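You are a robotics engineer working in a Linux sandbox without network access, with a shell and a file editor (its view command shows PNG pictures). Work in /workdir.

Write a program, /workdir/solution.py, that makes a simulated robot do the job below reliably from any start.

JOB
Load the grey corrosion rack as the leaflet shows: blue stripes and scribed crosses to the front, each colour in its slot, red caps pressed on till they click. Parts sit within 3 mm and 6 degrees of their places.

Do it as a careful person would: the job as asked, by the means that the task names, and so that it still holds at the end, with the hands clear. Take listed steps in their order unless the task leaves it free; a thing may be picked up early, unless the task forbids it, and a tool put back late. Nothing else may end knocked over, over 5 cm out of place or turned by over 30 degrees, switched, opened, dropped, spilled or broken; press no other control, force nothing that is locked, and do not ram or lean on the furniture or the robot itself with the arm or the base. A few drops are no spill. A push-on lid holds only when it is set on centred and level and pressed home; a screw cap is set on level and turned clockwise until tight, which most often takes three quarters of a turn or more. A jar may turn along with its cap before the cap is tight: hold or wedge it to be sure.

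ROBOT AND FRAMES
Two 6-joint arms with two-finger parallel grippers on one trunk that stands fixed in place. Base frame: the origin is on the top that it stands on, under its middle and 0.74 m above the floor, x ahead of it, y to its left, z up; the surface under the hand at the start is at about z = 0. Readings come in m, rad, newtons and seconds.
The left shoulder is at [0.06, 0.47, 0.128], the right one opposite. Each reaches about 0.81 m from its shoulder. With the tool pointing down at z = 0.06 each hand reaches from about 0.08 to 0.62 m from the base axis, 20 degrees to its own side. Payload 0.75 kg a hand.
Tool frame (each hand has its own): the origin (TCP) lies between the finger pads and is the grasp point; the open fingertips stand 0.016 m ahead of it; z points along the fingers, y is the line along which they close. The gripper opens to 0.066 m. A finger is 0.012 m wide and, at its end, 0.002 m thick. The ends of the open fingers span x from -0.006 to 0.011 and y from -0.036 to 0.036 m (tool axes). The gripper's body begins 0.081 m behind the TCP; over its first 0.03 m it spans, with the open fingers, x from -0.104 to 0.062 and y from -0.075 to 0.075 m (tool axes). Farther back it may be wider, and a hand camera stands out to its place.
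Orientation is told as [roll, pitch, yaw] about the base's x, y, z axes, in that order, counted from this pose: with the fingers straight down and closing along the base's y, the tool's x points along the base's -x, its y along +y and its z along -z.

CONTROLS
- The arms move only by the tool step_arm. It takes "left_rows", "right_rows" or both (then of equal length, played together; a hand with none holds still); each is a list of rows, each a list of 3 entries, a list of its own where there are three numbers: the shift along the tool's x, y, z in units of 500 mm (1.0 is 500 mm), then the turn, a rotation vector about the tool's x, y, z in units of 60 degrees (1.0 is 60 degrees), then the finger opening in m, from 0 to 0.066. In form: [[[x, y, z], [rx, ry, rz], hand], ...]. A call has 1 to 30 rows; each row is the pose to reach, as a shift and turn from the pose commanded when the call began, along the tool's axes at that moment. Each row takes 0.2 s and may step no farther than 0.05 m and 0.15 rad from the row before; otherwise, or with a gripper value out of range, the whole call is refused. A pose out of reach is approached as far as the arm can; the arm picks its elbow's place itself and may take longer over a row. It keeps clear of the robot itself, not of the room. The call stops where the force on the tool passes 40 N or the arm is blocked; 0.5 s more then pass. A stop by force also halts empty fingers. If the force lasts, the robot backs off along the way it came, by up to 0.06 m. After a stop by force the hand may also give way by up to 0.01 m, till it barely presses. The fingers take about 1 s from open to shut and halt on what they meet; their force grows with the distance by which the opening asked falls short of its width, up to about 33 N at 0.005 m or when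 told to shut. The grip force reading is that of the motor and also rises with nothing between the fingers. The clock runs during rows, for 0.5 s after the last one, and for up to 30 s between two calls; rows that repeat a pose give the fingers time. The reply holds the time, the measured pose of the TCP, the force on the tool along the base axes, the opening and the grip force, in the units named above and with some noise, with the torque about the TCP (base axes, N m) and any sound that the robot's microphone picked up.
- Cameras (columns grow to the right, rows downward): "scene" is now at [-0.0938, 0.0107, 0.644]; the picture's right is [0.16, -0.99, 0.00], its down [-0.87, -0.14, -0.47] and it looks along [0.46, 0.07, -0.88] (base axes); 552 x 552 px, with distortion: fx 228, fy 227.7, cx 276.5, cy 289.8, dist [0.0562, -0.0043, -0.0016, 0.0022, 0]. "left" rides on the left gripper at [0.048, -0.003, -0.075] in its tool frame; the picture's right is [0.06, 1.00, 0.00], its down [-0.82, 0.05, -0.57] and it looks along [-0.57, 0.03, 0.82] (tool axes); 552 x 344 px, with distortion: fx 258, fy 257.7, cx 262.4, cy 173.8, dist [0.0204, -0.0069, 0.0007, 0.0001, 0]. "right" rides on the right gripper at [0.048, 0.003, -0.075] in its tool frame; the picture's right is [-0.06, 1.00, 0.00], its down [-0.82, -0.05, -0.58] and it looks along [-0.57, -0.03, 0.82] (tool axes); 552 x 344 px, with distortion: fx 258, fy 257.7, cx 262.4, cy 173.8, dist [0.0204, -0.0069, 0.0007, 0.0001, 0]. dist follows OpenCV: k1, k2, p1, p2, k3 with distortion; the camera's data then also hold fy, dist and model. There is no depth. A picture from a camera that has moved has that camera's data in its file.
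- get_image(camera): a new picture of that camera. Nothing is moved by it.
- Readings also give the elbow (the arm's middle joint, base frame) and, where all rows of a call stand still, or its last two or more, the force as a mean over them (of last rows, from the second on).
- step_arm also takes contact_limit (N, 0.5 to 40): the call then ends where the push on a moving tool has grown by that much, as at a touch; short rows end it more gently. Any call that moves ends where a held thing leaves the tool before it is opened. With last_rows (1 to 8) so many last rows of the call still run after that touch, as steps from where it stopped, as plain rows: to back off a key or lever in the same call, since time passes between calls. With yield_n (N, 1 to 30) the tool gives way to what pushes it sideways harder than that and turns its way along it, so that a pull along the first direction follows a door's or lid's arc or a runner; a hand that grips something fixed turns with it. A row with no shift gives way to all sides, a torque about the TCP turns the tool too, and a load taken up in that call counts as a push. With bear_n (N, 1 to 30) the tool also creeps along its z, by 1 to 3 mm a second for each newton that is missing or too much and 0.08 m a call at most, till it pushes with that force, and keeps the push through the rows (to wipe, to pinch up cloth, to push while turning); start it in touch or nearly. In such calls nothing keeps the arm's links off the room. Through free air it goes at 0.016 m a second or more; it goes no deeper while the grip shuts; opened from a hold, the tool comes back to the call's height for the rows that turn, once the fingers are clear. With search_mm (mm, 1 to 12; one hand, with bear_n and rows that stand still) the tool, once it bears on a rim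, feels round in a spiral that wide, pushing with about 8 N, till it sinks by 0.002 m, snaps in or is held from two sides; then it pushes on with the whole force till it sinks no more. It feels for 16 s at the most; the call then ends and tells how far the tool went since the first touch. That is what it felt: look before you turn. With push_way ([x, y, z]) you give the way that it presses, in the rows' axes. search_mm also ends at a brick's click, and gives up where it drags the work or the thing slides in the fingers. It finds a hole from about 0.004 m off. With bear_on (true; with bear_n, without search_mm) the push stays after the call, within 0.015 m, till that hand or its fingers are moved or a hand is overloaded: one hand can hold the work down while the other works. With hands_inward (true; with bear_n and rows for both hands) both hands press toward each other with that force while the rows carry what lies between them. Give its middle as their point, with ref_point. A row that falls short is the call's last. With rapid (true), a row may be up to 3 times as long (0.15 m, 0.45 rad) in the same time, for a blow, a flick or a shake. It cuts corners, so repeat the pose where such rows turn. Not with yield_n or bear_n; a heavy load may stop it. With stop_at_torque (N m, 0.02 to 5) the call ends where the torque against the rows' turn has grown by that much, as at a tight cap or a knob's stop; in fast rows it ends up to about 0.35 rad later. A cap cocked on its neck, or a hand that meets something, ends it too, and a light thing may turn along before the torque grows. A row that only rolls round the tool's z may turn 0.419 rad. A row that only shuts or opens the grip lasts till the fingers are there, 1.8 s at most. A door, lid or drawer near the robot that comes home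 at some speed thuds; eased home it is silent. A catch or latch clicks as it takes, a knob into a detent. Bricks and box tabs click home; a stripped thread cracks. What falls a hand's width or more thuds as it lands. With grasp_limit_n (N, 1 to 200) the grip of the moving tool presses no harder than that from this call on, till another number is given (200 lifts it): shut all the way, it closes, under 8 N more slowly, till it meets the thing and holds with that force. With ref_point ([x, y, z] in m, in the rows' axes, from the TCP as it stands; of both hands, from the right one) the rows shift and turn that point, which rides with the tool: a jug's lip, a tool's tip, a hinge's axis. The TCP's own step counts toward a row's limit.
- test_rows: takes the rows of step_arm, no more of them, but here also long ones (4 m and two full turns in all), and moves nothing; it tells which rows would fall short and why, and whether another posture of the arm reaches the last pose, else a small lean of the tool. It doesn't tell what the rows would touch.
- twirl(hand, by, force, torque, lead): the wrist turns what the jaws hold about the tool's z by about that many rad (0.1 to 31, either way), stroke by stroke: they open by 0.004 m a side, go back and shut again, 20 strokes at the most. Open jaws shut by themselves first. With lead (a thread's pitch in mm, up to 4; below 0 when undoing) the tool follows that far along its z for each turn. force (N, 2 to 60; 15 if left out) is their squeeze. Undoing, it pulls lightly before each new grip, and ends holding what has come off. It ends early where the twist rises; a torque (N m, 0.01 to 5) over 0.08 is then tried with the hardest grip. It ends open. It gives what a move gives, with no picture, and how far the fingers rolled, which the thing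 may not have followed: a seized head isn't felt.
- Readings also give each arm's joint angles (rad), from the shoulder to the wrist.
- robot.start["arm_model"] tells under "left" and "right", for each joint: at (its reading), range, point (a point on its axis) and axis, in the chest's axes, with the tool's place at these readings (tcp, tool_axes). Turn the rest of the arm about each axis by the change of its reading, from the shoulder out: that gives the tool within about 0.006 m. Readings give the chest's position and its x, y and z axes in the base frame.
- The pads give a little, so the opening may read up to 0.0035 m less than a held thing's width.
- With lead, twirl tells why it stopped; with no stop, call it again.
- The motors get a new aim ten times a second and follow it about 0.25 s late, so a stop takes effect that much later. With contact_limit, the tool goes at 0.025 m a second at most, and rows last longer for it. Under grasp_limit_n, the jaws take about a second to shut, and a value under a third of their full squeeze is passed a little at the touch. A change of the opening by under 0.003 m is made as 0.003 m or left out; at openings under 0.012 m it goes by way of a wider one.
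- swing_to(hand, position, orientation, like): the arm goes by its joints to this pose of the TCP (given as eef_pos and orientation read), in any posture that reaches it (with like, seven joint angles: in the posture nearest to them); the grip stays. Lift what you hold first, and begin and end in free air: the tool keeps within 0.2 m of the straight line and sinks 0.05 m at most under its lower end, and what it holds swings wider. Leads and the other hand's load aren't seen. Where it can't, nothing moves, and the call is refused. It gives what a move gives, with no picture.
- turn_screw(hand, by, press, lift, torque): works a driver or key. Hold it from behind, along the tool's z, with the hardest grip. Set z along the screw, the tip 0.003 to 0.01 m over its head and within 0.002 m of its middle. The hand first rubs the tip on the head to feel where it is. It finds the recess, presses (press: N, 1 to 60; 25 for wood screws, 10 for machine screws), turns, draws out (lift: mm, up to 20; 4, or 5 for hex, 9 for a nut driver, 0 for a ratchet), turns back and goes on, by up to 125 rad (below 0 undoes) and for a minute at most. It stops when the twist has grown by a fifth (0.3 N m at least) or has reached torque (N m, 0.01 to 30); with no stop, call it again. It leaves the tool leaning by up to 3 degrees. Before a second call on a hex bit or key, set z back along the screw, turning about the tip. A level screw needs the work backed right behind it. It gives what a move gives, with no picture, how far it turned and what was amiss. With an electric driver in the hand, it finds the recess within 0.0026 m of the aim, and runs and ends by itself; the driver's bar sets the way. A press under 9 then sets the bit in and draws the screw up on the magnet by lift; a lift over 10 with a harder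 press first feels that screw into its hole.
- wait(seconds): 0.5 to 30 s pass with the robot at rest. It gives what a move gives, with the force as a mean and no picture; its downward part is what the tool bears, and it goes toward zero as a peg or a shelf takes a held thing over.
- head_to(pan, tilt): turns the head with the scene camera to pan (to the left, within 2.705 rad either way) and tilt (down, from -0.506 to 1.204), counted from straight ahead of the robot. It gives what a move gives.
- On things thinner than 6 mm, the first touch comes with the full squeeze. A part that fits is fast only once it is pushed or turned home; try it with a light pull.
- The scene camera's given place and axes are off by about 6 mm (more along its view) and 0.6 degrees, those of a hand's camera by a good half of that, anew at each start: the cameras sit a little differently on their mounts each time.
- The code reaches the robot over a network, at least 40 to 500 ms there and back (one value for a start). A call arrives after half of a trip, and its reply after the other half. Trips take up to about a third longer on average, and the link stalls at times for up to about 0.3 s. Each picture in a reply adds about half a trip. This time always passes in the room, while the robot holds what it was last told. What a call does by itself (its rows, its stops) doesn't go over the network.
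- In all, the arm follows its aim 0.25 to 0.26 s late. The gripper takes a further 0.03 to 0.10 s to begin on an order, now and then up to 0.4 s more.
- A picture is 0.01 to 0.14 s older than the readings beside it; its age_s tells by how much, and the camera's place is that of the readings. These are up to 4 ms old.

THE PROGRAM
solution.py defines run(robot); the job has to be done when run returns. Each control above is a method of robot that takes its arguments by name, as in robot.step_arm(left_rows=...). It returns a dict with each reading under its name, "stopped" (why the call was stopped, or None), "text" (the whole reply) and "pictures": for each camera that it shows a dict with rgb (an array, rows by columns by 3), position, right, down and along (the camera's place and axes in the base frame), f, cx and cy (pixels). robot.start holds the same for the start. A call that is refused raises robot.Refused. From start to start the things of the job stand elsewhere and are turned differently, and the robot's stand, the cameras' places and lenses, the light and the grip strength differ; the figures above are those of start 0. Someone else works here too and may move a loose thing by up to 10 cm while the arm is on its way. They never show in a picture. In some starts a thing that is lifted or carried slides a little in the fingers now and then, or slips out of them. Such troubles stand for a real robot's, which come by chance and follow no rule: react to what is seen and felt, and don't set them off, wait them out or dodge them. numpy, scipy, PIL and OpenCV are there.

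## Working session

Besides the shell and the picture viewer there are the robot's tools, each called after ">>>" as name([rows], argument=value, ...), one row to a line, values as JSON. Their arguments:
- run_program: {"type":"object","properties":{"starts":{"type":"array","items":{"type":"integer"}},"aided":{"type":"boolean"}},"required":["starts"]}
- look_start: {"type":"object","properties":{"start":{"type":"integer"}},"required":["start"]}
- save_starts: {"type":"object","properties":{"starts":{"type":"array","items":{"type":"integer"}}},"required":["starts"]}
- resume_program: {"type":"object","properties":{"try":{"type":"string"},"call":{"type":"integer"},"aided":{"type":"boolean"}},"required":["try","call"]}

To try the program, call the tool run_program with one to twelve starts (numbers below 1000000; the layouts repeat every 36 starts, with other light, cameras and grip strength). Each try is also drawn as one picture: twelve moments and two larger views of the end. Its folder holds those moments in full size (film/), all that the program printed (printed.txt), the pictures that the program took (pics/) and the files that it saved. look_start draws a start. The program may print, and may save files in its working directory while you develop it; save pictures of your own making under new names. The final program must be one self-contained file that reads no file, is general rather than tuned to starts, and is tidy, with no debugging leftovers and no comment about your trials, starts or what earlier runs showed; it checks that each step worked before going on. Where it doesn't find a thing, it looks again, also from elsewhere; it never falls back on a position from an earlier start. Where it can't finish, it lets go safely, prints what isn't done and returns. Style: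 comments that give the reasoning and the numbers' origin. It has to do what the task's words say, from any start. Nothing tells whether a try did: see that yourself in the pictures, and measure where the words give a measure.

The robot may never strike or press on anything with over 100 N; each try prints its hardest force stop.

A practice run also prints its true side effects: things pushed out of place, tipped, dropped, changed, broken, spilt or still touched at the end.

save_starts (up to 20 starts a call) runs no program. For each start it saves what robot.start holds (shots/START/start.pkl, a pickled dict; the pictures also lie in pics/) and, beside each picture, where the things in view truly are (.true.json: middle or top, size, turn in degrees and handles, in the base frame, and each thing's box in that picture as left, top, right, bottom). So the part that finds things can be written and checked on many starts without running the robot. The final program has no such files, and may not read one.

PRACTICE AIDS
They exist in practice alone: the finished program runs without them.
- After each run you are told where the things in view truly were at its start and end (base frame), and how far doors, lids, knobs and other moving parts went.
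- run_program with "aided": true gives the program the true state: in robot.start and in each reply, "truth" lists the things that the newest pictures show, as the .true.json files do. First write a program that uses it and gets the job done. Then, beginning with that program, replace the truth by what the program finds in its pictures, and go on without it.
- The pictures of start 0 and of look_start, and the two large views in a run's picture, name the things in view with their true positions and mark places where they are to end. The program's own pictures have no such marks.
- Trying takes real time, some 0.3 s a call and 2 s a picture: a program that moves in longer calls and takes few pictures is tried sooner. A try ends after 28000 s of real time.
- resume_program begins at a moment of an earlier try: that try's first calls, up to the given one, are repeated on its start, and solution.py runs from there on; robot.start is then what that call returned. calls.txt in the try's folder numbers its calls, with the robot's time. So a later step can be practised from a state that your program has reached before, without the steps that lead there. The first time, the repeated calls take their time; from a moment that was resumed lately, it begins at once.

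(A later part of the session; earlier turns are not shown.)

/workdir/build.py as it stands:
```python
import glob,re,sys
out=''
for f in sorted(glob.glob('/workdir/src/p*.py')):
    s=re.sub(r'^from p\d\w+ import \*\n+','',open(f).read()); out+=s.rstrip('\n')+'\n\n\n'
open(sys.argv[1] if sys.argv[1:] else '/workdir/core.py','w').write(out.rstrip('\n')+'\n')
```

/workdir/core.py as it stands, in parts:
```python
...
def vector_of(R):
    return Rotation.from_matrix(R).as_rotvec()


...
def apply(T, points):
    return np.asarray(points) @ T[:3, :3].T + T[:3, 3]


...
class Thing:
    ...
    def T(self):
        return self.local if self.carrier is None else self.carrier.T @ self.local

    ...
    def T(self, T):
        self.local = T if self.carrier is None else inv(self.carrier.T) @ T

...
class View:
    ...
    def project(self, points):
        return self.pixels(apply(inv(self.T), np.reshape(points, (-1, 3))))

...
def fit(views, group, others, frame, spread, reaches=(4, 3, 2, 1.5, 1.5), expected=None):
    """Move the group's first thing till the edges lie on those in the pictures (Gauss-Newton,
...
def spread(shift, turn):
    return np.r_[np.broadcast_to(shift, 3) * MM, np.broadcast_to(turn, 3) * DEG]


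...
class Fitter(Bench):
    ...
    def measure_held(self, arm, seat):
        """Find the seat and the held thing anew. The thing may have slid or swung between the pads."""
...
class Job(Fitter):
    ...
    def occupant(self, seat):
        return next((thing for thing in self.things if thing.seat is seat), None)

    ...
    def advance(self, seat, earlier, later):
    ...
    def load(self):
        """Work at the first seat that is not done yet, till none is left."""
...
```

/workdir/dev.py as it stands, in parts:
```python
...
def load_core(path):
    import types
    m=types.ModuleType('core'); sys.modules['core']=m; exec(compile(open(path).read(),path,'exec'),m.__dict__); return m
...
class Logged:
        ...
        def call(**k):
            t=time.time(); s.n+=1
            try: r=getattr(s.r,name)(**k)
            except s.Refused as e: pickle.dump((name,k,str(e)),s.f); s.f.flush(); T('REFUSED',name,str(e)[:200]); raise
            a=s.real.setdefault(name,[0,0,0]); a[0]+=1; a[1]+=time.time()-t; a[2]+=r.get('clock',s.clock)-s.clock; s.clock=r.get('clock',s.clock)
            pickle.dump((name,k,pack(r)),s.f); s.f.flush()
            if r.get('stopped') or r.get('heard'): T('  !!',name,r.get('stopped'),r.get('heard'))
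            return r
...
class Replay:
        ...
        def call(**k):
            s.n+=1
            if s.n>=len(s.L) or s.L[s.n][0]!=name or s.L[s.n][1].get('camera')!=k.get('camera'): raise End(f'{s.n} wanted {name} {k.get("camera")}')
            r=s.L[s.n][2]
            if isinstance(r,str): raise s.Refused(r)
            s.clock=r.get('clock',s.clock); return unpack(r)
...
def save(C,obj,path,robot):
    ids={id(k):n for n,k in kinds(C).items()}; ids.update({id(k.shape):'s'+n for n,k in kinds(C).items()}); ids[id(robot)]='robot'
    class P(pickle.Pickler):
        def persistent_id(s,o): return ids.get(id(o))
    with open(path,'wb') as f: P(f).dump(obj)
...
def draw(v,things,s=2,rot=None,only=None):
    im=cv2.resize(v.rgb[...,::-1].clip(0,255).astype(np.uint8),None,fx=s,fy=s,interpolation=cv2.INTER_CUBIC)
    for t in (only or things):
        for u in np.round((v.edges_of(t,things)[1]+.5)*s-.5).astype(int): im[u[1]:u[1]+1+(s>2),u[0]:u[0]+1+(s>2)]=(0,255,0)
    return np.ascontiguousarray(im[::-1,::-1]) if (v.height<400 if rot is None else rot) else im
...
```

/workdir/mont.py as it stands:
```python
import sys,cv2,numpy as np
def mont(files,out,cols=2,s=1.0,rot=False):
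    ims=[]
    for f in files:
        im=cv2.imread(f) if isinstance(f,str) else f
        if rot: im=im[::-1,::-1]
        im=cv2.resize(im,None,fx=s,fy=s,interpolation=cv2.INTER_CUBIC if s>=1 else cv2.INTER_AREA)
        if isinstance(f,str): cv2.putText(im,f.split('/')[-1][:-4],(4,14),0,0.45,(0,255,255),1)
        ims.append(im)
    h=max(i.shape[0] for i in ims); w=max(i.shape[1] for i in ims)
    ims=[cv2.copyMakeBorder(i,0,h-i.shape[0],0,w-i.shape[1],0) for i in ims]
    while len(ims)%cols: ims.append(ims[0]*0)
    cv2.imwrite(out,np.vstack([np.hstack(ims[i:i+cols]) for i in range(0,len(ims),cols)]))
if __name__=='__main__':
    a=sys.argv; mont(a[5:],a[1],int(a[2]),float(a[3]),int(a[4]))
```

>>> run_program(starts=[0,1,2,3])

```text
start 0: the program ran to its end; ended at 1980 s after 985 calls; force stops 0; side effects: ss black1 is still touched; picture: runs/017_start0/film.png
truly, at the start (base frame, m): slotted bar middle [0.429, 0.463, 0.011], turned -95.0 degrees; slotted bar middle [0.513, 0.424, 0.011], turned -92.0 degrees; scribed panel middle [0.277, 0.519, 0.051], turned -68.0 degrees; scribed panel middle [0.218, 0.496, 0.051], turned -68.0 degrees; scribed panel middle [0.322, 0.408, 0.051], turned -68.0 degrees; scribed panel middle [0.262, 0.384, 0.051], turned -68.0 degrees; scribed panel middle [0.344, 0.352, 0.051], turned -68.0 degrees; scribed panel middle [0.284, 0.328, 0.051], turned -68.0 degrees; scribed panel middle [0.299, 0.464, 0.051], turned -68.0 degrees; scribed panel middle [0.24, 0.44, 0.051], turned -68.0 degrees; rod sample middle [0.163, -0.244, 0.057], turned -95.0 degrees; measuring tube middle [0.328, -0.185, 0.06], turned -95.0 degrees; fog funnel middle [0.218, -0.155, 0.046], turned 176.0 degrees;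 rod sample middle [0.159, -0.294, 0.057], turned -95.0 degrees; measuring tube middle [0.32, -0.28, 0.06], turned -95.0 degrees; fog funnel middle [0.475, -0.324, 0.036], turned -47.0 degrees
truly, at the end (base frame, m): slotted bar middle [0.286, 0.093, 0.034], turned -91.0 degrees; slotted bar middle [0.353, 0.093, 0.034], turned -91.0 degrees; scribed panel middle [0.245, 0.552, 0.251], turned 0.0 degrees; scribed panel middle [0.218, 0.496, 0.051], turned -68.0 degrees; scribed panel middle [0.322, 0.408, 0.051], turned -69.0 degrees; scribed panel middle [0.262, 0.384, 0.051], turned -69.0 degrees; scribed panel middle [0.344, 0.352, 0.051], turned -69.0 degrees; scribed panel middle [0.284, 0.329, 0.051], turned -69.0 degrees; scribed panel middle [0.362, 0.062, 0.064], turned -91.0 degrees; scribed panel middle [0.315, 0.118, 0.046], turned -93.0 degrees; rod sample middle [0.428, 0.057, 0.07], turned -133.0 degrees; measuring tube middle [0.43, 0.204, 0.073], turned -90.0 degrees; fog funnel middle [0.43, 0.204, 0.12], turned -150.0 degrees; rod sample middle [0.429, 0.127, 0.07], turned -166.0 degrees; measuring tube middle [0.427, -0.02, 0.073], turned -76.0 degrees; fog funnel middle [0.427, -0.02, 0.12], turned -16.0 degrees
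rod: the rod does not go into its seat
cap: the cap did not click
funnel: the funnel has slid in the fingers
panel: the stand is not where it was
panel: the red panel is not home in its seat
panel: the red panel is not where it was
panel: the red panel does not go into its seat
panel: the red panel does not go into its seat
panel: the red panel is not in its seat
panel: the black panel is not home in its seat
panel: the black panel does not go into its seat
panel: the black panel has slid in the fingers
panel: the black panel has slid in the fingers
panel: the black panel has slid in the fingers
panel: the black panel has slid in the fingers
panel: the black panel has slid in the fingers
panel: the black panel does not go into its seat
panel: the black panel has slid in the fingers
panel: the black panel has slid in the fingers
panel: the black panel does not go into its seat
panel: the black panel has slid in the fingers
panel: the black panel has slid in the fingers
panel: the black panel has slid in the fingers
panel: there is no place to put the black panel down
panel: there is no place to put the black panel down
panel: there is no place to put the black panel down
panel: there is no place to put the black panel down
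panel: there is no place to put the black panel down
panel: there is no place to put the black panel down
panel: there is no place to put the black panel down
panel: there is no place to put the black panel down
panel: there is no place to put the black panel down
panel: there is no place to put the black panel down
panel: there is no place to put the black panel down
panel: there is no place to put the black panel down
panel: there is no place to put the black panel down
panel: there is no place to put the black panel down
panel: there is no place to put the black panel down
panel: there is no place to put the black panel down
panel: there is no place to put the black panel down
panel: there is no place to put the black panel down
panel: there is no place to put the black panel down
panel: there is no place to put the black panel down

start 1: the program ran to its end; ended at 1152 s after 721 calls; force stops 0; side effects: ss green2 is still touched; picture: runs/017_start1/film.png
truly, at the start (base frame, m): slotted bar middle [0.333, 0.36, 0.011], turned -113.0 degrees; slotted bar middle [0.476, 0.316, 0.011], turned -85.0 degrees; scribed panel middle [0.209, 0.295, 0.051], turned -92.0 degrees; scribed panel middle [0.145, 0.297, 0.051], turned -92.0 degrees; scribed panel middle [0.204, 0.175, 0.051], turned -92.0 degrees; scribed panel middle [0.14, 0.177, 0.051], turned -92.0 degrees; scribed panel middle [0.202, 0.115, 0.051], turned -92.0 degrees; scribed panel middle [0.138, 0.118, 0.051], turned -92.0 degrees; scribed panel middle [0.207, 0.235, 0.051], turned -92.0 degrees; scribed panel middle [0.143, 0.237, 0.051], turned -92.0 degrees; rod sample middle [0.23, -0.349, 0.057], turned -76.0 degrees; measuring tube middle [0.367, -0.239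, 0.06], turned -76.0 degrees; fog funnel middle [0.519, -0.457, 0.036], turned -146.0 degrees; rod sample middle [0.243, -0.398, 0.057], turned -76.0 degrees; measuring tube middle [0.391, -0.332, 0.06], turned -76.0 degrees; fog funnel middle [0.488, -0.325, 0.036], turned 0.0 degrees
truly, at the end (base frame, m): slotted bar middle [0.288, -0.005, 0.034], turned -90.0 degrees; slotted bar middle [0.355, -0.005, 0.034], turned -90.0 degrees; scribed panel middle [0.209, 0.295, 0.051], turned -92.0 degrees; scribed panel middle [0.145, 0.298, 0.051], turned -92.0 degrees; scribed panel middle [0.204, 0.175, 0.051], turned -92.0 degrees; scribed panel middle [0.364, -0.096, 0.064], turned -90.0 degrees; scribed panel middle [0.201, 0.115, 0.051], turned -92.0 degrees; scribed panel middle [0.344, 0.015, 0.084], turned -92.0 degrees; scribed panel middle [0.298, -0.035, 0.064], turned -90.0 degrees; scribed panel middle [0.298, -0.095, 0.064], turned -90.0 degrees; rod sample middle [0.43, 0.03, 0.07], turned 17.0 degrees; measuring tube middle [0.43, 0.107, 0.073], turned 17.0 degrees; fog funnel middle [0.43, 0.107, 0.121], turned 7.0 degrees; rod sample middle [0.43, -0.04, 0.07], turned -29.0 degrees; measuring tube middle [0.43, -0.117, 0.073], turned -43.0 degrees; fog funnel middle [0.43, -0.117, 0.12], turned 17.0 degrees
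panel: the stand is not where it was
panel: the red panel is not in its seat
panel: the red panel does not go into its seat
panel: the red panel does not go into its seat
panel: the red panel does not go into its seat
panel: the red panel does not go into its seat
panel: the black panel lies otherwise than it seemed
panel: the black panel has slid in the fingers
panel: the black panel has slid in the fingers
panel: the black panel is not home in its seat
panel: the green panel has slid in the fingers
^^^^^^^^^^^^^^^^^^^^^^^^^^^^
  File "/workdir/core.py", line 247, in send
    self.take(self.robot.step_arm(**{self.hand + "_rows": rows}, **options), part[-1])
              ~~~~~~~~~~~~~~~~~~~^^^^^^^^^^^^^^^^^^^^^^^^^^^^^^^^^^^^^^^^^^
  File "/workdir/dev.py", line 26, in call
    try: r=getattr(s.r,name)(**k)
           ~~~~~~~~~~~~~~~~~^^^^^
           ~~~~~~~~~~~~^^
Refused: row 1 steps farther than a row can; nothing moved

start 2: the program ran to its end; ended at 1875 s after 1051 calls; force stops 0; side effects: ss green2 is still touched; picture: runs/017_start2/film.png
truly, at the start (base frame, m): slotted bar middle [0.379, 0.317, 0.011], turned -94.0 degrees; slotted bar middle [0.45, 0.267, 0.011], turned -85.0 degrees; scribed panel middle [0.283, 0.391, 0.051], turned -100.0 degrees; scribed panel middle [0.219, 0.401, 0.051], turned -100.0 degrees; scribed panel middle [0.262, 0.272, 0.051], turned -100.0 degrees; scribed panel middle [0.199, 0.283, 0.051], turned -100.0 degrees; scribed panel middle [0.252, 0.213, 0.051], turned -100.0 degrees; scribed panel middle [0.189, 0.224, 0.051], turned -100.0 degrees; scribed panel middle [0.272, 0.331, 0.051], turned -100.0 degrees; scribed panel middle [0.209, 0.342, 0.051], turned -100.0 degrees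; rod sample middle [0.207, -0.365, 0.057], turned -88.0 degrees; measuring tube middle [0.364, -0.286, 0.06], turned -88.0 degrees; fog funnel middle [0.563, -0.315, 0.036], turned 74.0 degrees; rod sample middle [0.209, -0.415, 0.057], turned -88.0 degrees; measuring tube middle [0.367, -0.382, 0.06], turned -88.0 degrees; fog funnel middle [0.283, -0.539, 0.036], turned 76.0 degrees
truly, at the end (base frame, m): slotted bar middle [0.237, -0.053, 0.034], turned -91.0 degrees; slotted bar middle [0.303, -0.053, 0.034], turned -91.0 degrees; scribed panel middle [0.282, 0.39, 0.051], turned -99.0 degrees; scribed panel middle [0.311, -0.144, 0.064], turned -91.0 degrees; scribed panel middle [0.262, 0.271, 0.051], turned -99.0 degrees; scribed panel middle [0.199, 0.282, 0.051], turned -99.0 degrees; scribed panel middle [0.253, 0.212, 0.051], turned -99.0 degrees; scribed panel middle [0.19, 0.218, 0.071], turned -97.0 degrees; scribed panel middle [0.209, 0.341, 0.051], turned -99.0 degrees; rod sample middle [0.379, -0.019, 0.07], turned -120.0 degrees; measuring tube middle [0.38, 0.058, 0.073], turned -62.0 degrees; fog funnel middle [0.38, 0.058, 0.12], turned 118.0 degrees; rod sample middle [0.378, -0.089, 0.07], turned -59.0 degrees; measuring tube middle [0.378, -0.166, 0.073], turned -61.0 degrees; fog funnel middle [0.377, -0.166, 0.121], turned 139.0 degrees; masking cap middle [0.379, -0.019, 0.113], turned -89.0 degrees
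funnel: the funnel is not where it was
funnel: the funnel is not where it was
bar: the bar does not go into its seat
panel: the stand is not where it was
panel: the black panel has slid in the fingers
panel: the black panel has slid in the fingers
panel: the black panel does not go into its seat
panel: the black panel does not go into its seat
panel: the black panel has slid in the fingers
panel: the black panel does not go into its seat
panel: the black panel has slid in the fingers
panel: the green panel lies otherwise than it seemed
panel: the green panel has slid in the fingers
panel: the green panel does not go into its seat
panel: the green panel does not go into its seat
panel: the green panel has slid in the fingers
panel: the green panel has slid in the fingers
panel: the green panel has slid in the fingers
panel: the green panel has slid in the fingers
panel: there is no place to put the black panel down
panel: there is no place to put the black panel down
panel: there is no place to put the black panel down
panel: there is no place to put the black panel down
panel: there is no place to put the black panel down
panel: the green panel does not go into its seat
^^^^^^^^^^^^^^^^^^^^^^^^^^^^
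  File "/workdir/core.py", line 247, in send
    self.take(self.robot.step_arm(**{self.hand + "_rows": rows}, **options), part[-1])
              ~~~~~~~~~~~~~~~~~~~^^^^^^^^^^^^^^^^^^^^^^^^^^^^^^^^^^^^^^^^^^
  File "/workdir/dev.py", line 26, in call
    try: r=getattr(s.r,name)(**k)
           ~~~~~~~~~~~~~~~~~^^^^^
           ~~~~~~~~~~~~^^
Refused: row 5 steps farther than a row can; nothing moved

start 3: the program ran to its end; ended at 1155 s after 651 calls; force stops 0; side effects: ss black2 is still touched; picture: runs/017_start3/film.png
truly, at the start (base frame, m): slotted bar middle [0.411, 0.228, 0.011], turned -87.0 degrees; slotted bar middle [0.507, 0.187, 0.011], turned -87.0 degrees; scribed panel middle [0.248, 0.299, 0.051], turned -69.0 degrees; scribed panel middle [0.188, 0.276, 0.051], turned -69.0 degrees; scribed panel middle [0.291, 0.187, 0.051], turned -69.0 degrees; scribed panel middle [0.231, 0.164, 0.051], turned -69.0 degrees; scribed panel middle [0.312, 0.131, 0.051], turned -69.0 degrees; scribed panel middle [0.253, 0.108, 0.051], turned -69.0 degrees; scribed panel middle [0.269, 0.243, 0.051], turned -69.0 degrees; scribed panel middle [0.209, 0.22, 0.051], turned -69.0 degrees; rod sample middle [0.337, -0.408, 0.057], turned -92.0 degrees; measuring tube middle [0.5, -0.342, 0.06], turned -92.0 degrees; fog funnel middle [0.204, -0.376, 0.036], turned -63.0 degrees; rod sample middle [0.335, -0.458, 0.057], turned -92.0 degrees; measuring tube middle [0.496, -0.438, 0.06], turned -92.0 degrees; fog funnel middle [0.259, -0.582, 0.036], turned -12.0 degrees
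truly, at the end (base frame, m): slotted bar middle [0.288, -0.104, 0.034], turned -90.0 degrees; slotted bar middle [0.354, -0.104, 0.034], turned -90.0 degrees; scribed panel middle [0.247, 0.301, 0.051], turned -69.0 degrees; scribed panel middle [0.363, -0.195, 0.064], turned -90.0 degrees; scribed panel middle [0.29, 0.188, 0.051], turned -69.0 degrees; scribed panel middle [0.231, 0.165, 0.051], turned -69.0 degrees; scribed panel middle [0.312, 0.132, 0.051], turned -69.0 degrees; scribed panel middle [0.252, 0.109, 0.051], turned -69.0 degrees; scribed panel middle [0.217, 0.55, 0.289], turned 14.0 degrees; scribed panel middle [0.209, 0.221, 0.051], turned -69.0 degrees; rod sample middle [0.43, -0.07, 0.07], turned -88.0 degrees; measuring tube middle [0.43, 0.007, 0.073], turned -60.0 degrees; fog funnel middle [0.43, -0.217, 0.12], turned -61.0 degrees; rod sample middle [0.43, -0.14, 0.07], turned -45.0 degrees; measuring tube middle [0.43, -0.217, 0.073], turned -60.0 degrees; fog funnel middle [0.43, 0.007, 0.121], turned 109.0 degrees
funnel: the funnel is not where it was
panel: the stand is not where it was
panel: the red panel is not in its seat
panel: the black panel has slid in the fingers
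panel: the black panel has slid in the fingers
panel: the black panel has slid in the fingers
panel: the black panel has slid in the fingers
panel: the black panel has slid in the fingers
panel: there is no place to put the black panel down
panel: there is no place to put the black panel down
panel: there is no place to put the black panel down
panel: there is no place to put the black panel down
panel: there is no place to put the black panel down
panel: there is no place to put the black panel down
panel: there is no place to put the black panel down
panel: there is no place to put the black panel down
panel: there is no place to put the black panel down
panel: there is no place to put the black panel down
panel: there is no place to put the black panel down
panel: there is no place to put the black panel down
panel: there is no place to put the black panel down
panel: there is no place to put the black panel down
panel: there is no place to put the black panel down
panel: there is no place to put the black panel down
panel: there is no place to put the black panel down
panel: there is no place to put the black panel down
panel: there is no place to put the black panel down
panel: there is no place to put the black panel down
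panel: there is no place to put the black panel down
panel: there is no place to put the black panel down
panel: there is no place to put the black panel down
panel: there is no place to put the black panel down
panel: there is no place to put the black panel down
panel: there is no place to put the black panel down
panel: there is no place to put the black panel down
panel: there is no place to put the black panel down
panel: there is no place to put the black panel down
panel: there is no place to put the black panel down
```

```bash
cd /workdir && cat > tr.sh <<'E'
#!/bin/bash
# tr.sh run from to [grep -v pattern]
awk -v a=$2 -v b=$3 '$1+0>=a && $1+0<=b && $1 ~ /^[0-9]+$/' runs/$1/trace.txt | grep -v "${4:-XXXX}" | sed -E 's/ +/ /g; s/ cpu [0-9.]+//; s/\[ /[/g' | cut -c1-${5:-170}
E
chmod +x tr.sh; grep -n "MOVE\|PRINT\|!!" runs/017_start0/trace.txt | sed -E 's/ +/ /g; s/ q .*//' | cut -d: -f2- | head -40
```

```text
 55 131 MOVE right rod [ 154. -293. 10.] -> [424. 131. 23.] cost 1.8 (g1.3 pick 0.4 put 0.2) slant 45 cam low open 30 depth 26
 86 191 MOVE right rod [ 159. -246. 10.] -> [424. 61. 23.] cost 0.7 (g0.6 pick 0.2 put 0.0) slant 30 cam low open 30 depth 26
 146 310 PRINT rod: the rod does not go into its seat
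 147 311 MOVE right rod [424. 63. 56.] -> [424. 61. 23.] cost 2.0 (g2.0 pick 0.0 put 0.0) slant 32 cam low open 30 depth 26
 176 362 MOVE right cap [ 162. -192. 10.] -> [423. 130. 105.] cost 4.1 (g2.1 pick 1.7 put 0.3) slant 45 cam low open 29 depth 12
 211 441 !! step_arm None snap
 213 444 MOVE right cap [ 167. -144. 10.] -> [423. 60. 103.] cost 2.7 (g1.4 pick 1.2 put 0.1) slant 30 cam low open 29 depth 12
 253 518 PRINT cap: the cap did not click
 265 537 !! step_arm None snap
 267 540 MOVE left tube [ 324. -184. 10.] -> [423. 206. 23.] cost 1.8 (g1.3 pick 0.3 put 0.2) slant 45 cam low open 42 depth 28
 290 590 MOVE right tube [ 316. -279. 10.] -> [421. -18. 23.] cost 0.1 (g0.1 pick 0.0 put 0.0) slant 15 cam low open 42 depth 28
 317 641 MOVE left funnel [ 214. -153. 10.] -> [425. 206. 85.] cost 0.6 (g0.6 pick 0.0 put 0.0) slant 30 cam low open 66 depth 38
 329 674 PRINT funnel: the funnel has slid in the fingers
 330 678 MOVE left funnel [426. 210. 133.] -> [423. 206. 86.] cost 2.0 (g2.0 pick 0.0 put 0.0) slant 30 cam low open 66 depth 38
 343 697 MOVE right funnel [ 471. -323. -0.] -> [421. -17. 85.] cost 0.4 (g0.1 pick 0.0 put 0.3) slant 15 cam low open 66 depth 38
 368 751 MOVE left bar [507. 426. 0.] -> [346. 95. 23.] cost 2.1 (g0.4 pick 0.3 put 1.4) slant 0 cam high open 49 depth 29
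 390 795 MOVE left bar [423. 466. 0.] -> [281. 95. 23.] cost 1.2 (g0.4 pick 0.4 put 0.4) slant 0 cam high open 49 depth 29
 417 854 PRINT panel: the stand is not where it was
 422 867 MOVE left red panel [233. 441. 14.] -> [344. 5. 27.] cost 1.7 (g0.1 pick 0.1 put 1.5) slant 10 cam low open 28 depth 7
 445 914 PRINT panel: the red panel is not home in its seat
 445 914 MOVE left red panel [347. 5. 29.] -> [345. 5. 27.] cost 3.8 (g2.5 pick 1.0 put 0.4) slant 40 cam low open 28 depth 15
 449 928 PRINT panel: the red panel is not where it was
 454 947 MOVE left red panel [349. 3. 30.] -> [345. 5. 28.] cost 5.0 (g3.5 pick 1.4 put 0.2) slant 30 cam low open 16 depth 15
 517 1068 PRINT panel: the red panel does not go into its seat
 518 1070 MOVE left red panel [355. 2. 54.] -> [344. 6. 29.] cost 2.8 (g2.0 pick 0.0 put 0.8) slant 31 cam low open 16 depth 10
 563 1155 PRINT panel: the red panel does not go into its seat
 564 1157 MOVE left red panel [353. 5. 51.] -> [345. 126. 29.] cost 4.8 (g2.0 pick 0.0 put 2.8) slant 37 cam low open 16 depth 7
 581 1184 PRINT panel: the red panel is not in its seat
 588 1206 MOVE left black panel [293. 464. 14.] -> [345. 65. 28.] cost 0.2 (g0.0 pick 0.1 put 0.1) slant 0 cam high open 28 depth 15
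 610 1250 PRINT panel: the black panel is not home in its seat
 610 1250 MOVE left black panel [271. 520. 14.] -> [345. 65. 27.] cost 0.3 (g0.0 pick 0.1 put 0.2) slant 0 cam high open 28 depth 15
 671 1370 PRINT panel: the black panel does not go into its seat
 672 1371 MOVE left black panel [348. 59. 54.] -> [345. 65. 28.] cost 0.2 (g0.0 pick 0.0 put 0.2) slant 3 cam low open 28 depth 15
 711 1439 PRINT panel: the black panel has slid in the fingers
 712 1443 MOVE left black panel [345. 60. 51.] -> [277. 6. 27.] cost 4.0 (g4.0 pick 0.0 put 0.0) slant 1 cam low open 28 depth 15
 725 1466 PRINT panel: the black panel has slid in the fingers
 726 1470 MOVE left black panel [287. 6. 52.] -> [331. 207. 41.] cost 6.7 (g6.0 pick 0.0 put 0.7) slant 1 cam low open 28 depth 10
 731 1485 PRINT panel: the black panel has slid in the fingers
 732 1489 MOVE left black panel [336. 238. 200.] -> [278. 5. 27.] cost 8.0 (g8.0 pick 0.0 put 0.0) slant 1 cam low open 28 depth 15
 753 1526 PRINT panel: the black panel has slid in the fingers
```

```bash
cd /workdir && ./tr.sh 017_start0 86 176 'fit rack\|measure_held' | head -75
```

```text
 86 191 fit rod 2v 0.74 [-0.4 -0.4 0.2 -1.2 0.7 -0. ]
 86 191 verify rod -> None
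 86 191 choose 
 86 191 MOVE right rod [159. -246. 10.] -> [424. 61. 23.] cost 0.7 (g0.6 pick 0.2 put 0.0) slant 30 cam low open 30 depth 26 q [0.8 -0.4 2.6 0.6 0.7 -1.3] [1. 0.8 1. 0. 0
 88 198 fingers 30 -> 30.5
 90 201 fit rod 1v 0.84 [0.5 -1.1 0. -0. 0. -0. ]
 90 201 fit rod 1v 0.84 [0.1 -0.8 0. -0. 0. 0. ]
 90 201 fit rod 1v 0.85 [-0. -0.2 0.2 -0. 0.1 -0. ]
 90 201 look_again rod -> True
 91 204 line [0.7 -0.9 -0.9] 9mrad gap 30.5 ~
 92 207 line [-1.2 -1.2 -1. ] 8mrad gap 30.5 
 93 208 line [0.4 0.1 0.3] 5mrad gap 30.5 
 94 210 fingers 0 -> 11.5
 95 213 line [-0.2 -1.5 -1.3] 7mrad gap 11.5 ~
 98 217 fit rod 2v 0.56 [-0.8 -0.3 0.5 0.1 -1.1 -0. ]
 99 221 line [-0.7 -2.1 -0.2] 5mrad gap 11.5 
 100 223 line [-0.6 -1.9 1.3] 5mrad gap 11.5 
 101 225 line [-0. -1.2 2.6] 3mrad gap 11.5 
 102 226 line [-0.1 -0.5 -3. ] 8mrad gap 11.5 
 103 228 line [0.4 -0.9 -5.5] 8mrad gap 11.5 
 104 231 line [0.2 -0.2 -0.2] 3mrad gap 11.5 
 105 233 line [0.4 0.3 0.2] 3mrad gap 11.5 
 107 233 fit rod 2v 0.53 [0.9 -0. -0.3 -0.2 1.9 0.1]
 107 233 fit rod 2v 0.51 [-1.2 -0.3 0.1 0.1 -8.1 -0. ]
 107 233 fit rod 2v 0.53 [-0.5 -0.2 0.8 0.1 7.5 -0. ]
 107 233 fit rod 2v 0.52 [-1.2 -0.2 0.1 0.1 -18.1 -0.1]
 107 233 fit rod 2v 0.58 [-0.9 0. 1.1 -0.4 15. 0.1]
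 108 239 line [1.2 -0.9 -4.1] 6mrad gap 11.5 
 110 239 fit rod 2v 0.63 [-0.8 -0.1 1.1 -0.4 -0.2 0.2]
 111 242 line [-1.3 0.3 -1.2] 6mrad gap 11.5 
 112 244 line [0.1 -0.2 0.5] 3mrad gap 11.5 
 113 247 line [2. 1.8 8.2] 16mrad gap 11.5 
 114 250 line [0. 0.5 0.7] 4mrad gap 11.5 
 116 250 fit rod 2v 0.64 [0.3 -0.1 0.7 -0.2 1.5 0.1]
 117 253 line [0.1 0.8 -4.8] 5mrad gap 11.5 
 118 255 line [-0.1 0.5 -4.4] 4mrad gap 11.5 
 119 257 line [-0.7 -0.6 1.3] 6mrad gap 11.5 
 120 260 line [1.4 3.2 7.4] 16mrad gap 11.5 
 121 263 line [0.9 1.7 6.1] 11mrad gap 11.5 
 123 263 fit rod 2v 0.64 [-1.3 0. -0.1 -0. 1. 0. ]
 124 266 line [0. -0.3 -3.4] 6mrad gap 11.5 
 125 268 line [1.5 0.4 -2.2] 3mrad gap 11.5 
 126 270 line [-0.9 -0.9 -3.5] 6mrad gap 11.5 
 127 272 line [-0.3 -0.4 1.2] 4mrad gap 11.5 
 128 275 line [2.4 2.9 8.2] 18mrad gap 11.5 
 129 277 line [0.2 0.4 2.4] 1mrad gap 11.5 
 131 277 fit rod 2v 0.62 [0. -0. -1.4 -0.1 3.6 0.1]
 132 281 line [-0. 1.3 -3.4] 5mrad gap 11.5 
 133 283 line [-0.1 0.9 -1.5] 4mrad gap 11.5 
 134 284 line [-0.8 -0.2 0. ] 6mrad gap 11.5 
 135 287 line [1.1 1.7 1.1] 6mrad gap 11.5 
 136 290 line [0.7 1.2 -0.8] 5mrad gap 11.5 
 138 290 fit rod 2v 0.61 [-0.1 -0.1 -0.2 0. -0.7 0. ]
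 139 296 line [0.5 0.9 -3.2] 3mrad gap 11.5 
 141 296 fit rod 2v 0.61 [0.6 -0.3 -0.4 0.2 0.6 -0.1]
 142 299 line [0.6 0.4 -3.9] 5mrad gap 11.5 
 143 301 line [0.6 -0. -1.7] 3mrad gap 11.5 
 144 304 line [-0. 1.6 1.6] 5mrad gap 11.5 
 145 306 line [0.4 2.1 5.3] 15mrad gap 11.5 
 146 310 line [0.6 1. -1.4] 1mrad gap 11.5 
 146 310 PRINT rod: the rod does not go into its seat
 146 310 RECOVER
 147 311 fingers 0 -> 11.5
 147 311 choose 
 147 311 MOVE right rod [424. 63. 56.] -> [424. 61. 23.] cost 2.0 (g2.0 pick 0.0 put 0.0) slant 32 cam low open 30 depth 26 q 0 [1. 0.7 1. 0. 0.8 -0.1]
 150 313 fit rod 2v 0.66 [-0.8 0.2 2. -0.2 0.2 0.1]
 151 317 line [-1.3 -0.7 -4.1] 7mrad gap 11.5 
 152 318 line [0.2 -0.7 -2.5] 6mrad gap 11.5 
 153 321 line [0.4 0.7 0.2] 2mrad gap 11.5 
 154 324 line [1.1 1.9 5.7] 15mrad gap 11.5 
 155 327 line [-0.2 -0.8 -3. ] 4mrad gap 11.5 
 157 327 fit rod 2v 0.64 [-0.3 0.1 -0.2 -0.2 0.2 0.1]
 158 331 line [0.5 -0.8 -2.5] 2mrad gap 11.5 
 159 332 line [0.7 -0.5 -1.5] 2mrad gap 11.5 
 160 335 line [0.5 1.2 0.8] 5mrad gap 11.5 
```

```bash
cd /workdir && ./tr.sh 017_start0 410 470 'fit rack' | head -70
```

```text
 411 838 fit bar 2v 0.91 [-0.2 0.3 0.5 -0.1 -3.4 -0.2]
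 411 838 verify bar -> None
 413 845 fit stand 1v 0.78 [-0.6 -0.1 0.7 0.1 0. -0.2]
 413 845 fit stand 1v 0.79 [-0.1 -0.1 0.4 0.1 0. -0. ]
 415 848 fit stand 1v 0.73 [-0.5 -0.1 0.2 -0.1 0.1 0.1]
 415 848 fit stand 1v 0.74 [-0.1 -0.1 0.1 -0.1 0.1 -0. ]
 417 854 fit stand 1v 0.67 [-0.2 0.5 -0.1 0. -0. -0.3]
 417 854 inspect stand -> False
 417 854 choose the stand is not where it was
 417 854 PRINT panel: the stand is not where it was
 417 854 RECOVER
 420 863 fit tray 1v 0.74 [-1.2 2.7 -0. 0. -0. -0.1]
 420 863 fit stand 1v 0.85 [2. -3.6 -0.1 -0. 0. 0.3]
 420 863 fit stand 1v 0.85 [2. -3.6 -0.1 -0. 0. 0.3]
 422 867 fit stand 1v 0.78 [0.4 0.1 -0.4 0.1 -0. 0.2]
 422 867 inspect stand -> True
 422 867 track_down stand -> True
 422 867 relocate -> None
 422 867 choose 
 422 867 MOVE left red panel [233. 441. 14.] -> [344. 5. 27.] cost 1.7 (g0.1 pick 0.1 put 1.5) slant 10 cam low open 28 depth 7 q [-0. -0.5 2.6 -0.1 1. 1.3] [-1. 0.6 1.1 
 424 876 fingers 28 -> 27.5
 426 879 fit stand 1v 0.83 [0.5 -0.2 0.2 0.1 -0. -0.1]
 426 879 fit red panel 1v 0.69 [0. 0.3 -0.1 -0.1 -0.6 0.1]
 426 879 look_again red panel -> True
 427 882 line [1.3 0.8 0.3] 2mrad gap 27.5 ~
 428 884 line [0.1 -0.4 -0.5] 7mrad gap 27.5 
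 429 886 fingers 0 -> 1.0
 430 888 line [0.2 0.1 -1.2] 4mrad gap 1.0 ~
 433 894 fit bar 2v 0.93 [-0. 0.1 -0.1 0.1 -0. 0. ]
 433 894 fit red panel 2v 0.67 [0.5 0. -0.3 0.2 0.4 -0.1]
 433 894 measure_held -> 0.67
 434 898 line [0.1 -0.1 -3.1] 3mrad gap 1.0 
 435 900 line [0.7 0.9 -1.9] 5mrad gap 1.0 
 436 902 line [0.9 -1.1 0.3] 3mrad gap 1.0 
 437 904 line [0.5 -0.6 0.1] 1mrad gap 1.0 
 438 906 line [0.2 -1.2 2.3] 5mrad gap 1.0 
 440 906 fit bar 2v 0.82 [0.2 -0.3 -0. 0. -0. 0.1]
 440 906 fit red panel 2v 0.67 [-0.2 0.4 -0.8 0.9 -0.4 -0. ]
 440 906 measure_held -> 0.67
 442 911 fingers 28 -> 28.0
 443 914 line [0.9 0.4 -1.9] 5mrad gap 28.0 ~
 445 914 fit red panel 2v 0.37 [1.8 -0.5 2.5 -0.1 -0.7 -0.3]
 445 914 verify red panel -> the red panel is not home in its seat
 445 914 PRINT panel: the red panel is not home in its seat
 445 914 RECOVER
 445 914 choose 
 445 914 MOVE left red panel [347. 5. 29.] -> [345. 5. 27.] cost 3.8 (g2.5 pick 1.0 put 0.4) slant 40 cam low open 28 depth 15 q [-0.8 0.5 1.5 -0.8 0.9 1.2] [-0.8 0.5 1.5
 447 925 fingers 28 -> 28.0
 449 928 fit red panel 1v 0.41 [-0.2 0. -0.1 0. 1.3 0.5]
 449 928 look_again red panel -> False
 449 928 PRINT panel: the red panel is not where it was
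 449 928 RECOVER
 452 940 fit tray 1v 0.73 [-1.2 2.7 -0. 0. -0. -0.1]
 452 940 fit stand 1v 0.86 [0.2 -1.2 -0.1 -0. -0. 0.2]
 452 940 fit red panel 1v 0.95 [0.4 -1.1 -0. 0. 0. 0. ]
 454 947 fit red panel 1v 0.48 [-0.2 0.4 -0. -0. 0. -0.5]
 454 947 inspect red panel -> True
 454 947 track_down red panel -> True
 454 947 relocate -> None
 454 947 choose 
 454 947 MOVE left red panel [349. 3. 30.] -> [345. 5. 28.] cost 5.0 (g3.5 pick 1.4 put 0.2) slant 30 cam low open 16 depth 15 q [-0.8 0.6 1.3 -0.5 1.1 1. ] [-0.8 0.5 1.4
 456 957 fingers 16 -> 16.0
 458 960 fit red panel 1v 0.49 [-0.5 -0. -0. 0. -0.2 0.2]
 458 960 look_again red panel -> True
 459 962 line [-0.1 0.2 -0.8] 5mrad gap 16.0 ~
 460 965 line [-0.5 1.1 -0.7] 5mrad gap 16.0 
 461 967 line [0.6 0.3 -1.5] 6mrad gap 16.0 
 462 968 line [0.9 -0.6 1.3] 6mrad gap 16.0 
 463 970 fingers 0 -> 1.3
 464 973 line [-0.1 -0.1 -3.1] 4mrad gap 1.0 ~
```

```bash
cd /workdir && cat > ovz.py <<'E'
"""Zoomed overlays from a run: python ovz.py run kind zoom call[:kind] ... (crop round the thing of that kind nearest to the held/last moved)"""
import sys,cv2,numpy as np
from mont import mont
run=sys.argv[1]; cols=int(sys.argv[2]); s=float(sys.argv[3]); ims=[]
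for a in sys.argv[4:]:
    n,*box=a.split(','); im=cv2.imread(f'runs/{run}/ov/{int(n):04d}.jpg')
    if box: x,y,w,h=map(int,box); im=im[y:y+h,x:x+w].copy()
    cv2.putText(im,n,(4,im.shape[0]-8),0,.8,(0,255,255),2); ims.append(im)
mont(ims,'v/a.png',cols,s)
E
python ovz.py 017_start0 2 0.65 106 107 439 440 444 445
```

```text
(no output)
```

View /workdir/v/a.png

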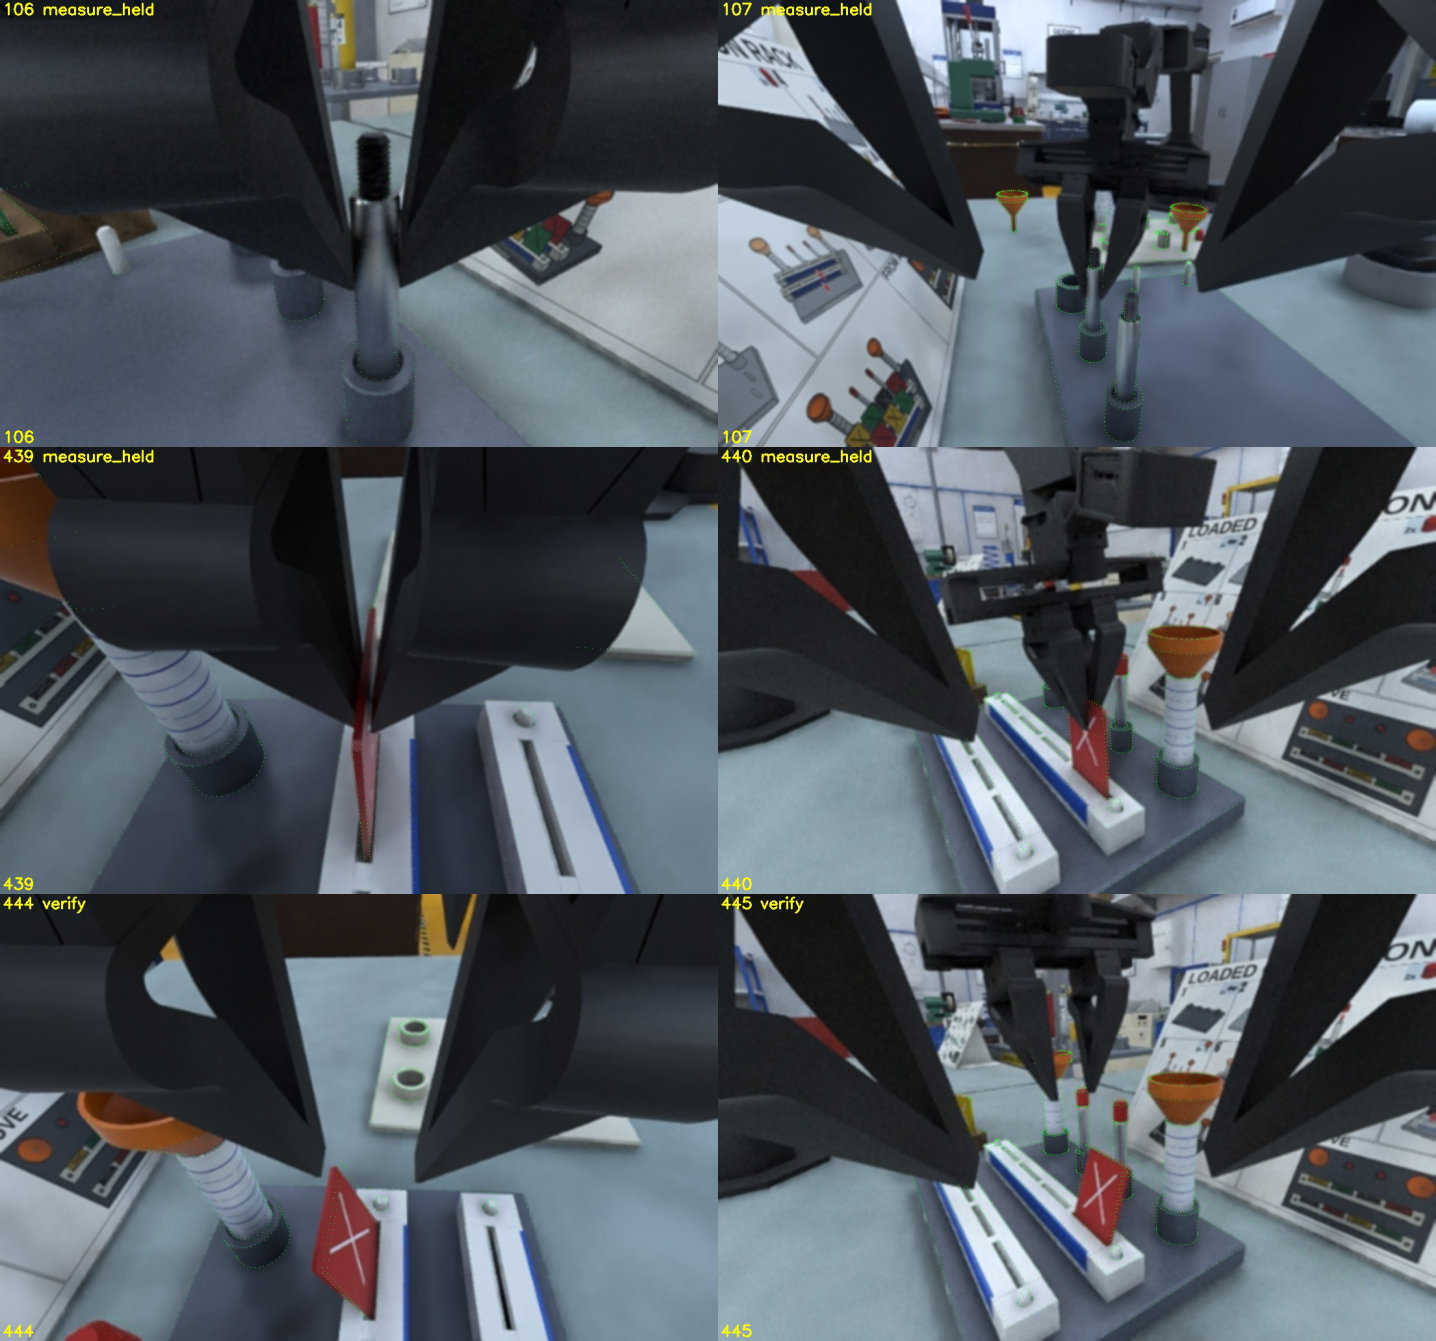

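```bash
cd /workdir && cat > rp.py <<'E'
"""Replay helpers: job,args,robot = start(run, call) replays from the last checkpoint at or before call till that call; pairs(run) gives the state at stereo pictures."""
from dev import *
from mont import mont
C=load_core('/workdir/core.py')
def state(run,call,until='stereo'):
    """job state on entering the stereo() whose second picture is `call` (replayed with the run's own code), with fresh views"""
    d=f'runs/{run}'; O=load_core(d+'/core_used.py')
    ck=max(int(f[-8:-4]) for f in glob.glob(d+'/ck*.pkl') if int(f[-8:-4])<call-1)
    r=Replay(d,ck); j,a=load(O,f'{d}/ck{ck:04d}.pkl',r); st=O.Job.stereo; O.print=lambda *a:None
    class Stop(BaseException): pass
    def stereo(s,*a):
        if r.n>=call-2: raise Stop(a)
        return st(s,*a)
    O.Job.stereo=stereo
    try: j.advance(*a)
    except Stop as e:
        b=io.BytesIO(); save(O,(j,e.args[0]),'/tmp/st.pkl',r); sys.modules['core']=C; j,a=load(C,'/tmp/st.pkl',r); return j,a,r
def zoom(v,things,p,half=45,s=5,only=None,lab=''):
    im=draw(v,things,s,rot=False,only=only); u=(v.project(p)[0]*s).astype(int); h=half*s
    im=cv2.copyMakeBorder(im,h,h,h,h,0); u=u.clip(0,(v.width*s,v.height*s)); im=im[u[1]:u[1]+2*h,u[0]:u[0]+2*h][::-1,::-1].copy()
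    cv2.putText(im,lab,(4,20),0,.7,(0,255,255),2); return im
E
for s in 0 1 2 3; do cp core.py runs/017_start$s/core_used.py; done
python pa.py <<'E'
@@ dev.py
    C=load_core('core.py' if os.path.exists('core.py') else '/workdir/core.py'); r=Logged(robot)
====
    import shutil; shutil.copy('/workdir/core.py','core_used.py')
    C=load_core('core_used.py'); r=Logged(robot)
@@ dev.py
    def pr(*a,**k): T('PRINT',*a); print(*a,file=out)
====
    said=[]
    def pr(*a,**k): T('PRINT',*a); said.append(' '.join(map(str,a)))
@@ dev.py
    except Exception: T(traceback.format_exc()); print(traceback.format_exc()[-600:])
====
    except Exception: T(traceback.format_exc()); print(traceback.format_exc()[-200:])
    import collections; print('; '.join(f'{s[:70]} x{n}' for s,n in list(collections.Counter(said).items())[:10]))
E
cat > t.py <<'E'
from rp import *
ims=[]
for n in (98,110,116):
    j,(arm,seat),r=state('017_start0',n); V=[]
    v0=j.view; j.view=lambda a=None:(V.append(v0(a)),V[-1])[1]
    print(j.measure_held(arm,seat)); t=arm.held
    ims+=[zoom(v,j.things,C.apply(t.T,(0,0,.01)),h,s,lab=str(n)) for v,h,s in zip(V,(58,39),(4,6))]
mont(ims[::2]+ims[1::2],'v/a.png',3,1)
for run,n in (('017_start0',445),('017_start0',610)):
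    j,(arm,seat),r=state(run,n); V=j.stereo(arm,seat)[0]; t=j.occupant(seat)
    for k in range(3): s=C.fit(V,[t],j.things,t.T,C.spread(10,10),(12,8,6,4,3,2,1.5,1.5))[0]
    print(s,t.local[:3,3]*1e3,np.degrees(C.vector_of(t.local[:3,:3])),C.apply(t.local,(0,0,.0375))*1e3)
E
python t.py
```

```text
0.5579710144927537
0.6312056737588653
0.6388888888888888
0.6923076923076923 [ -3.9 -91.    6.3] [ 0.3 21.3  0.1] [  9.7 -91.2  41.3]
0.6485148514851485 [ -3.1 -34.2   9.3] [ 2.9 14.4  0. ] [  6.3 -36.   45.6]
```

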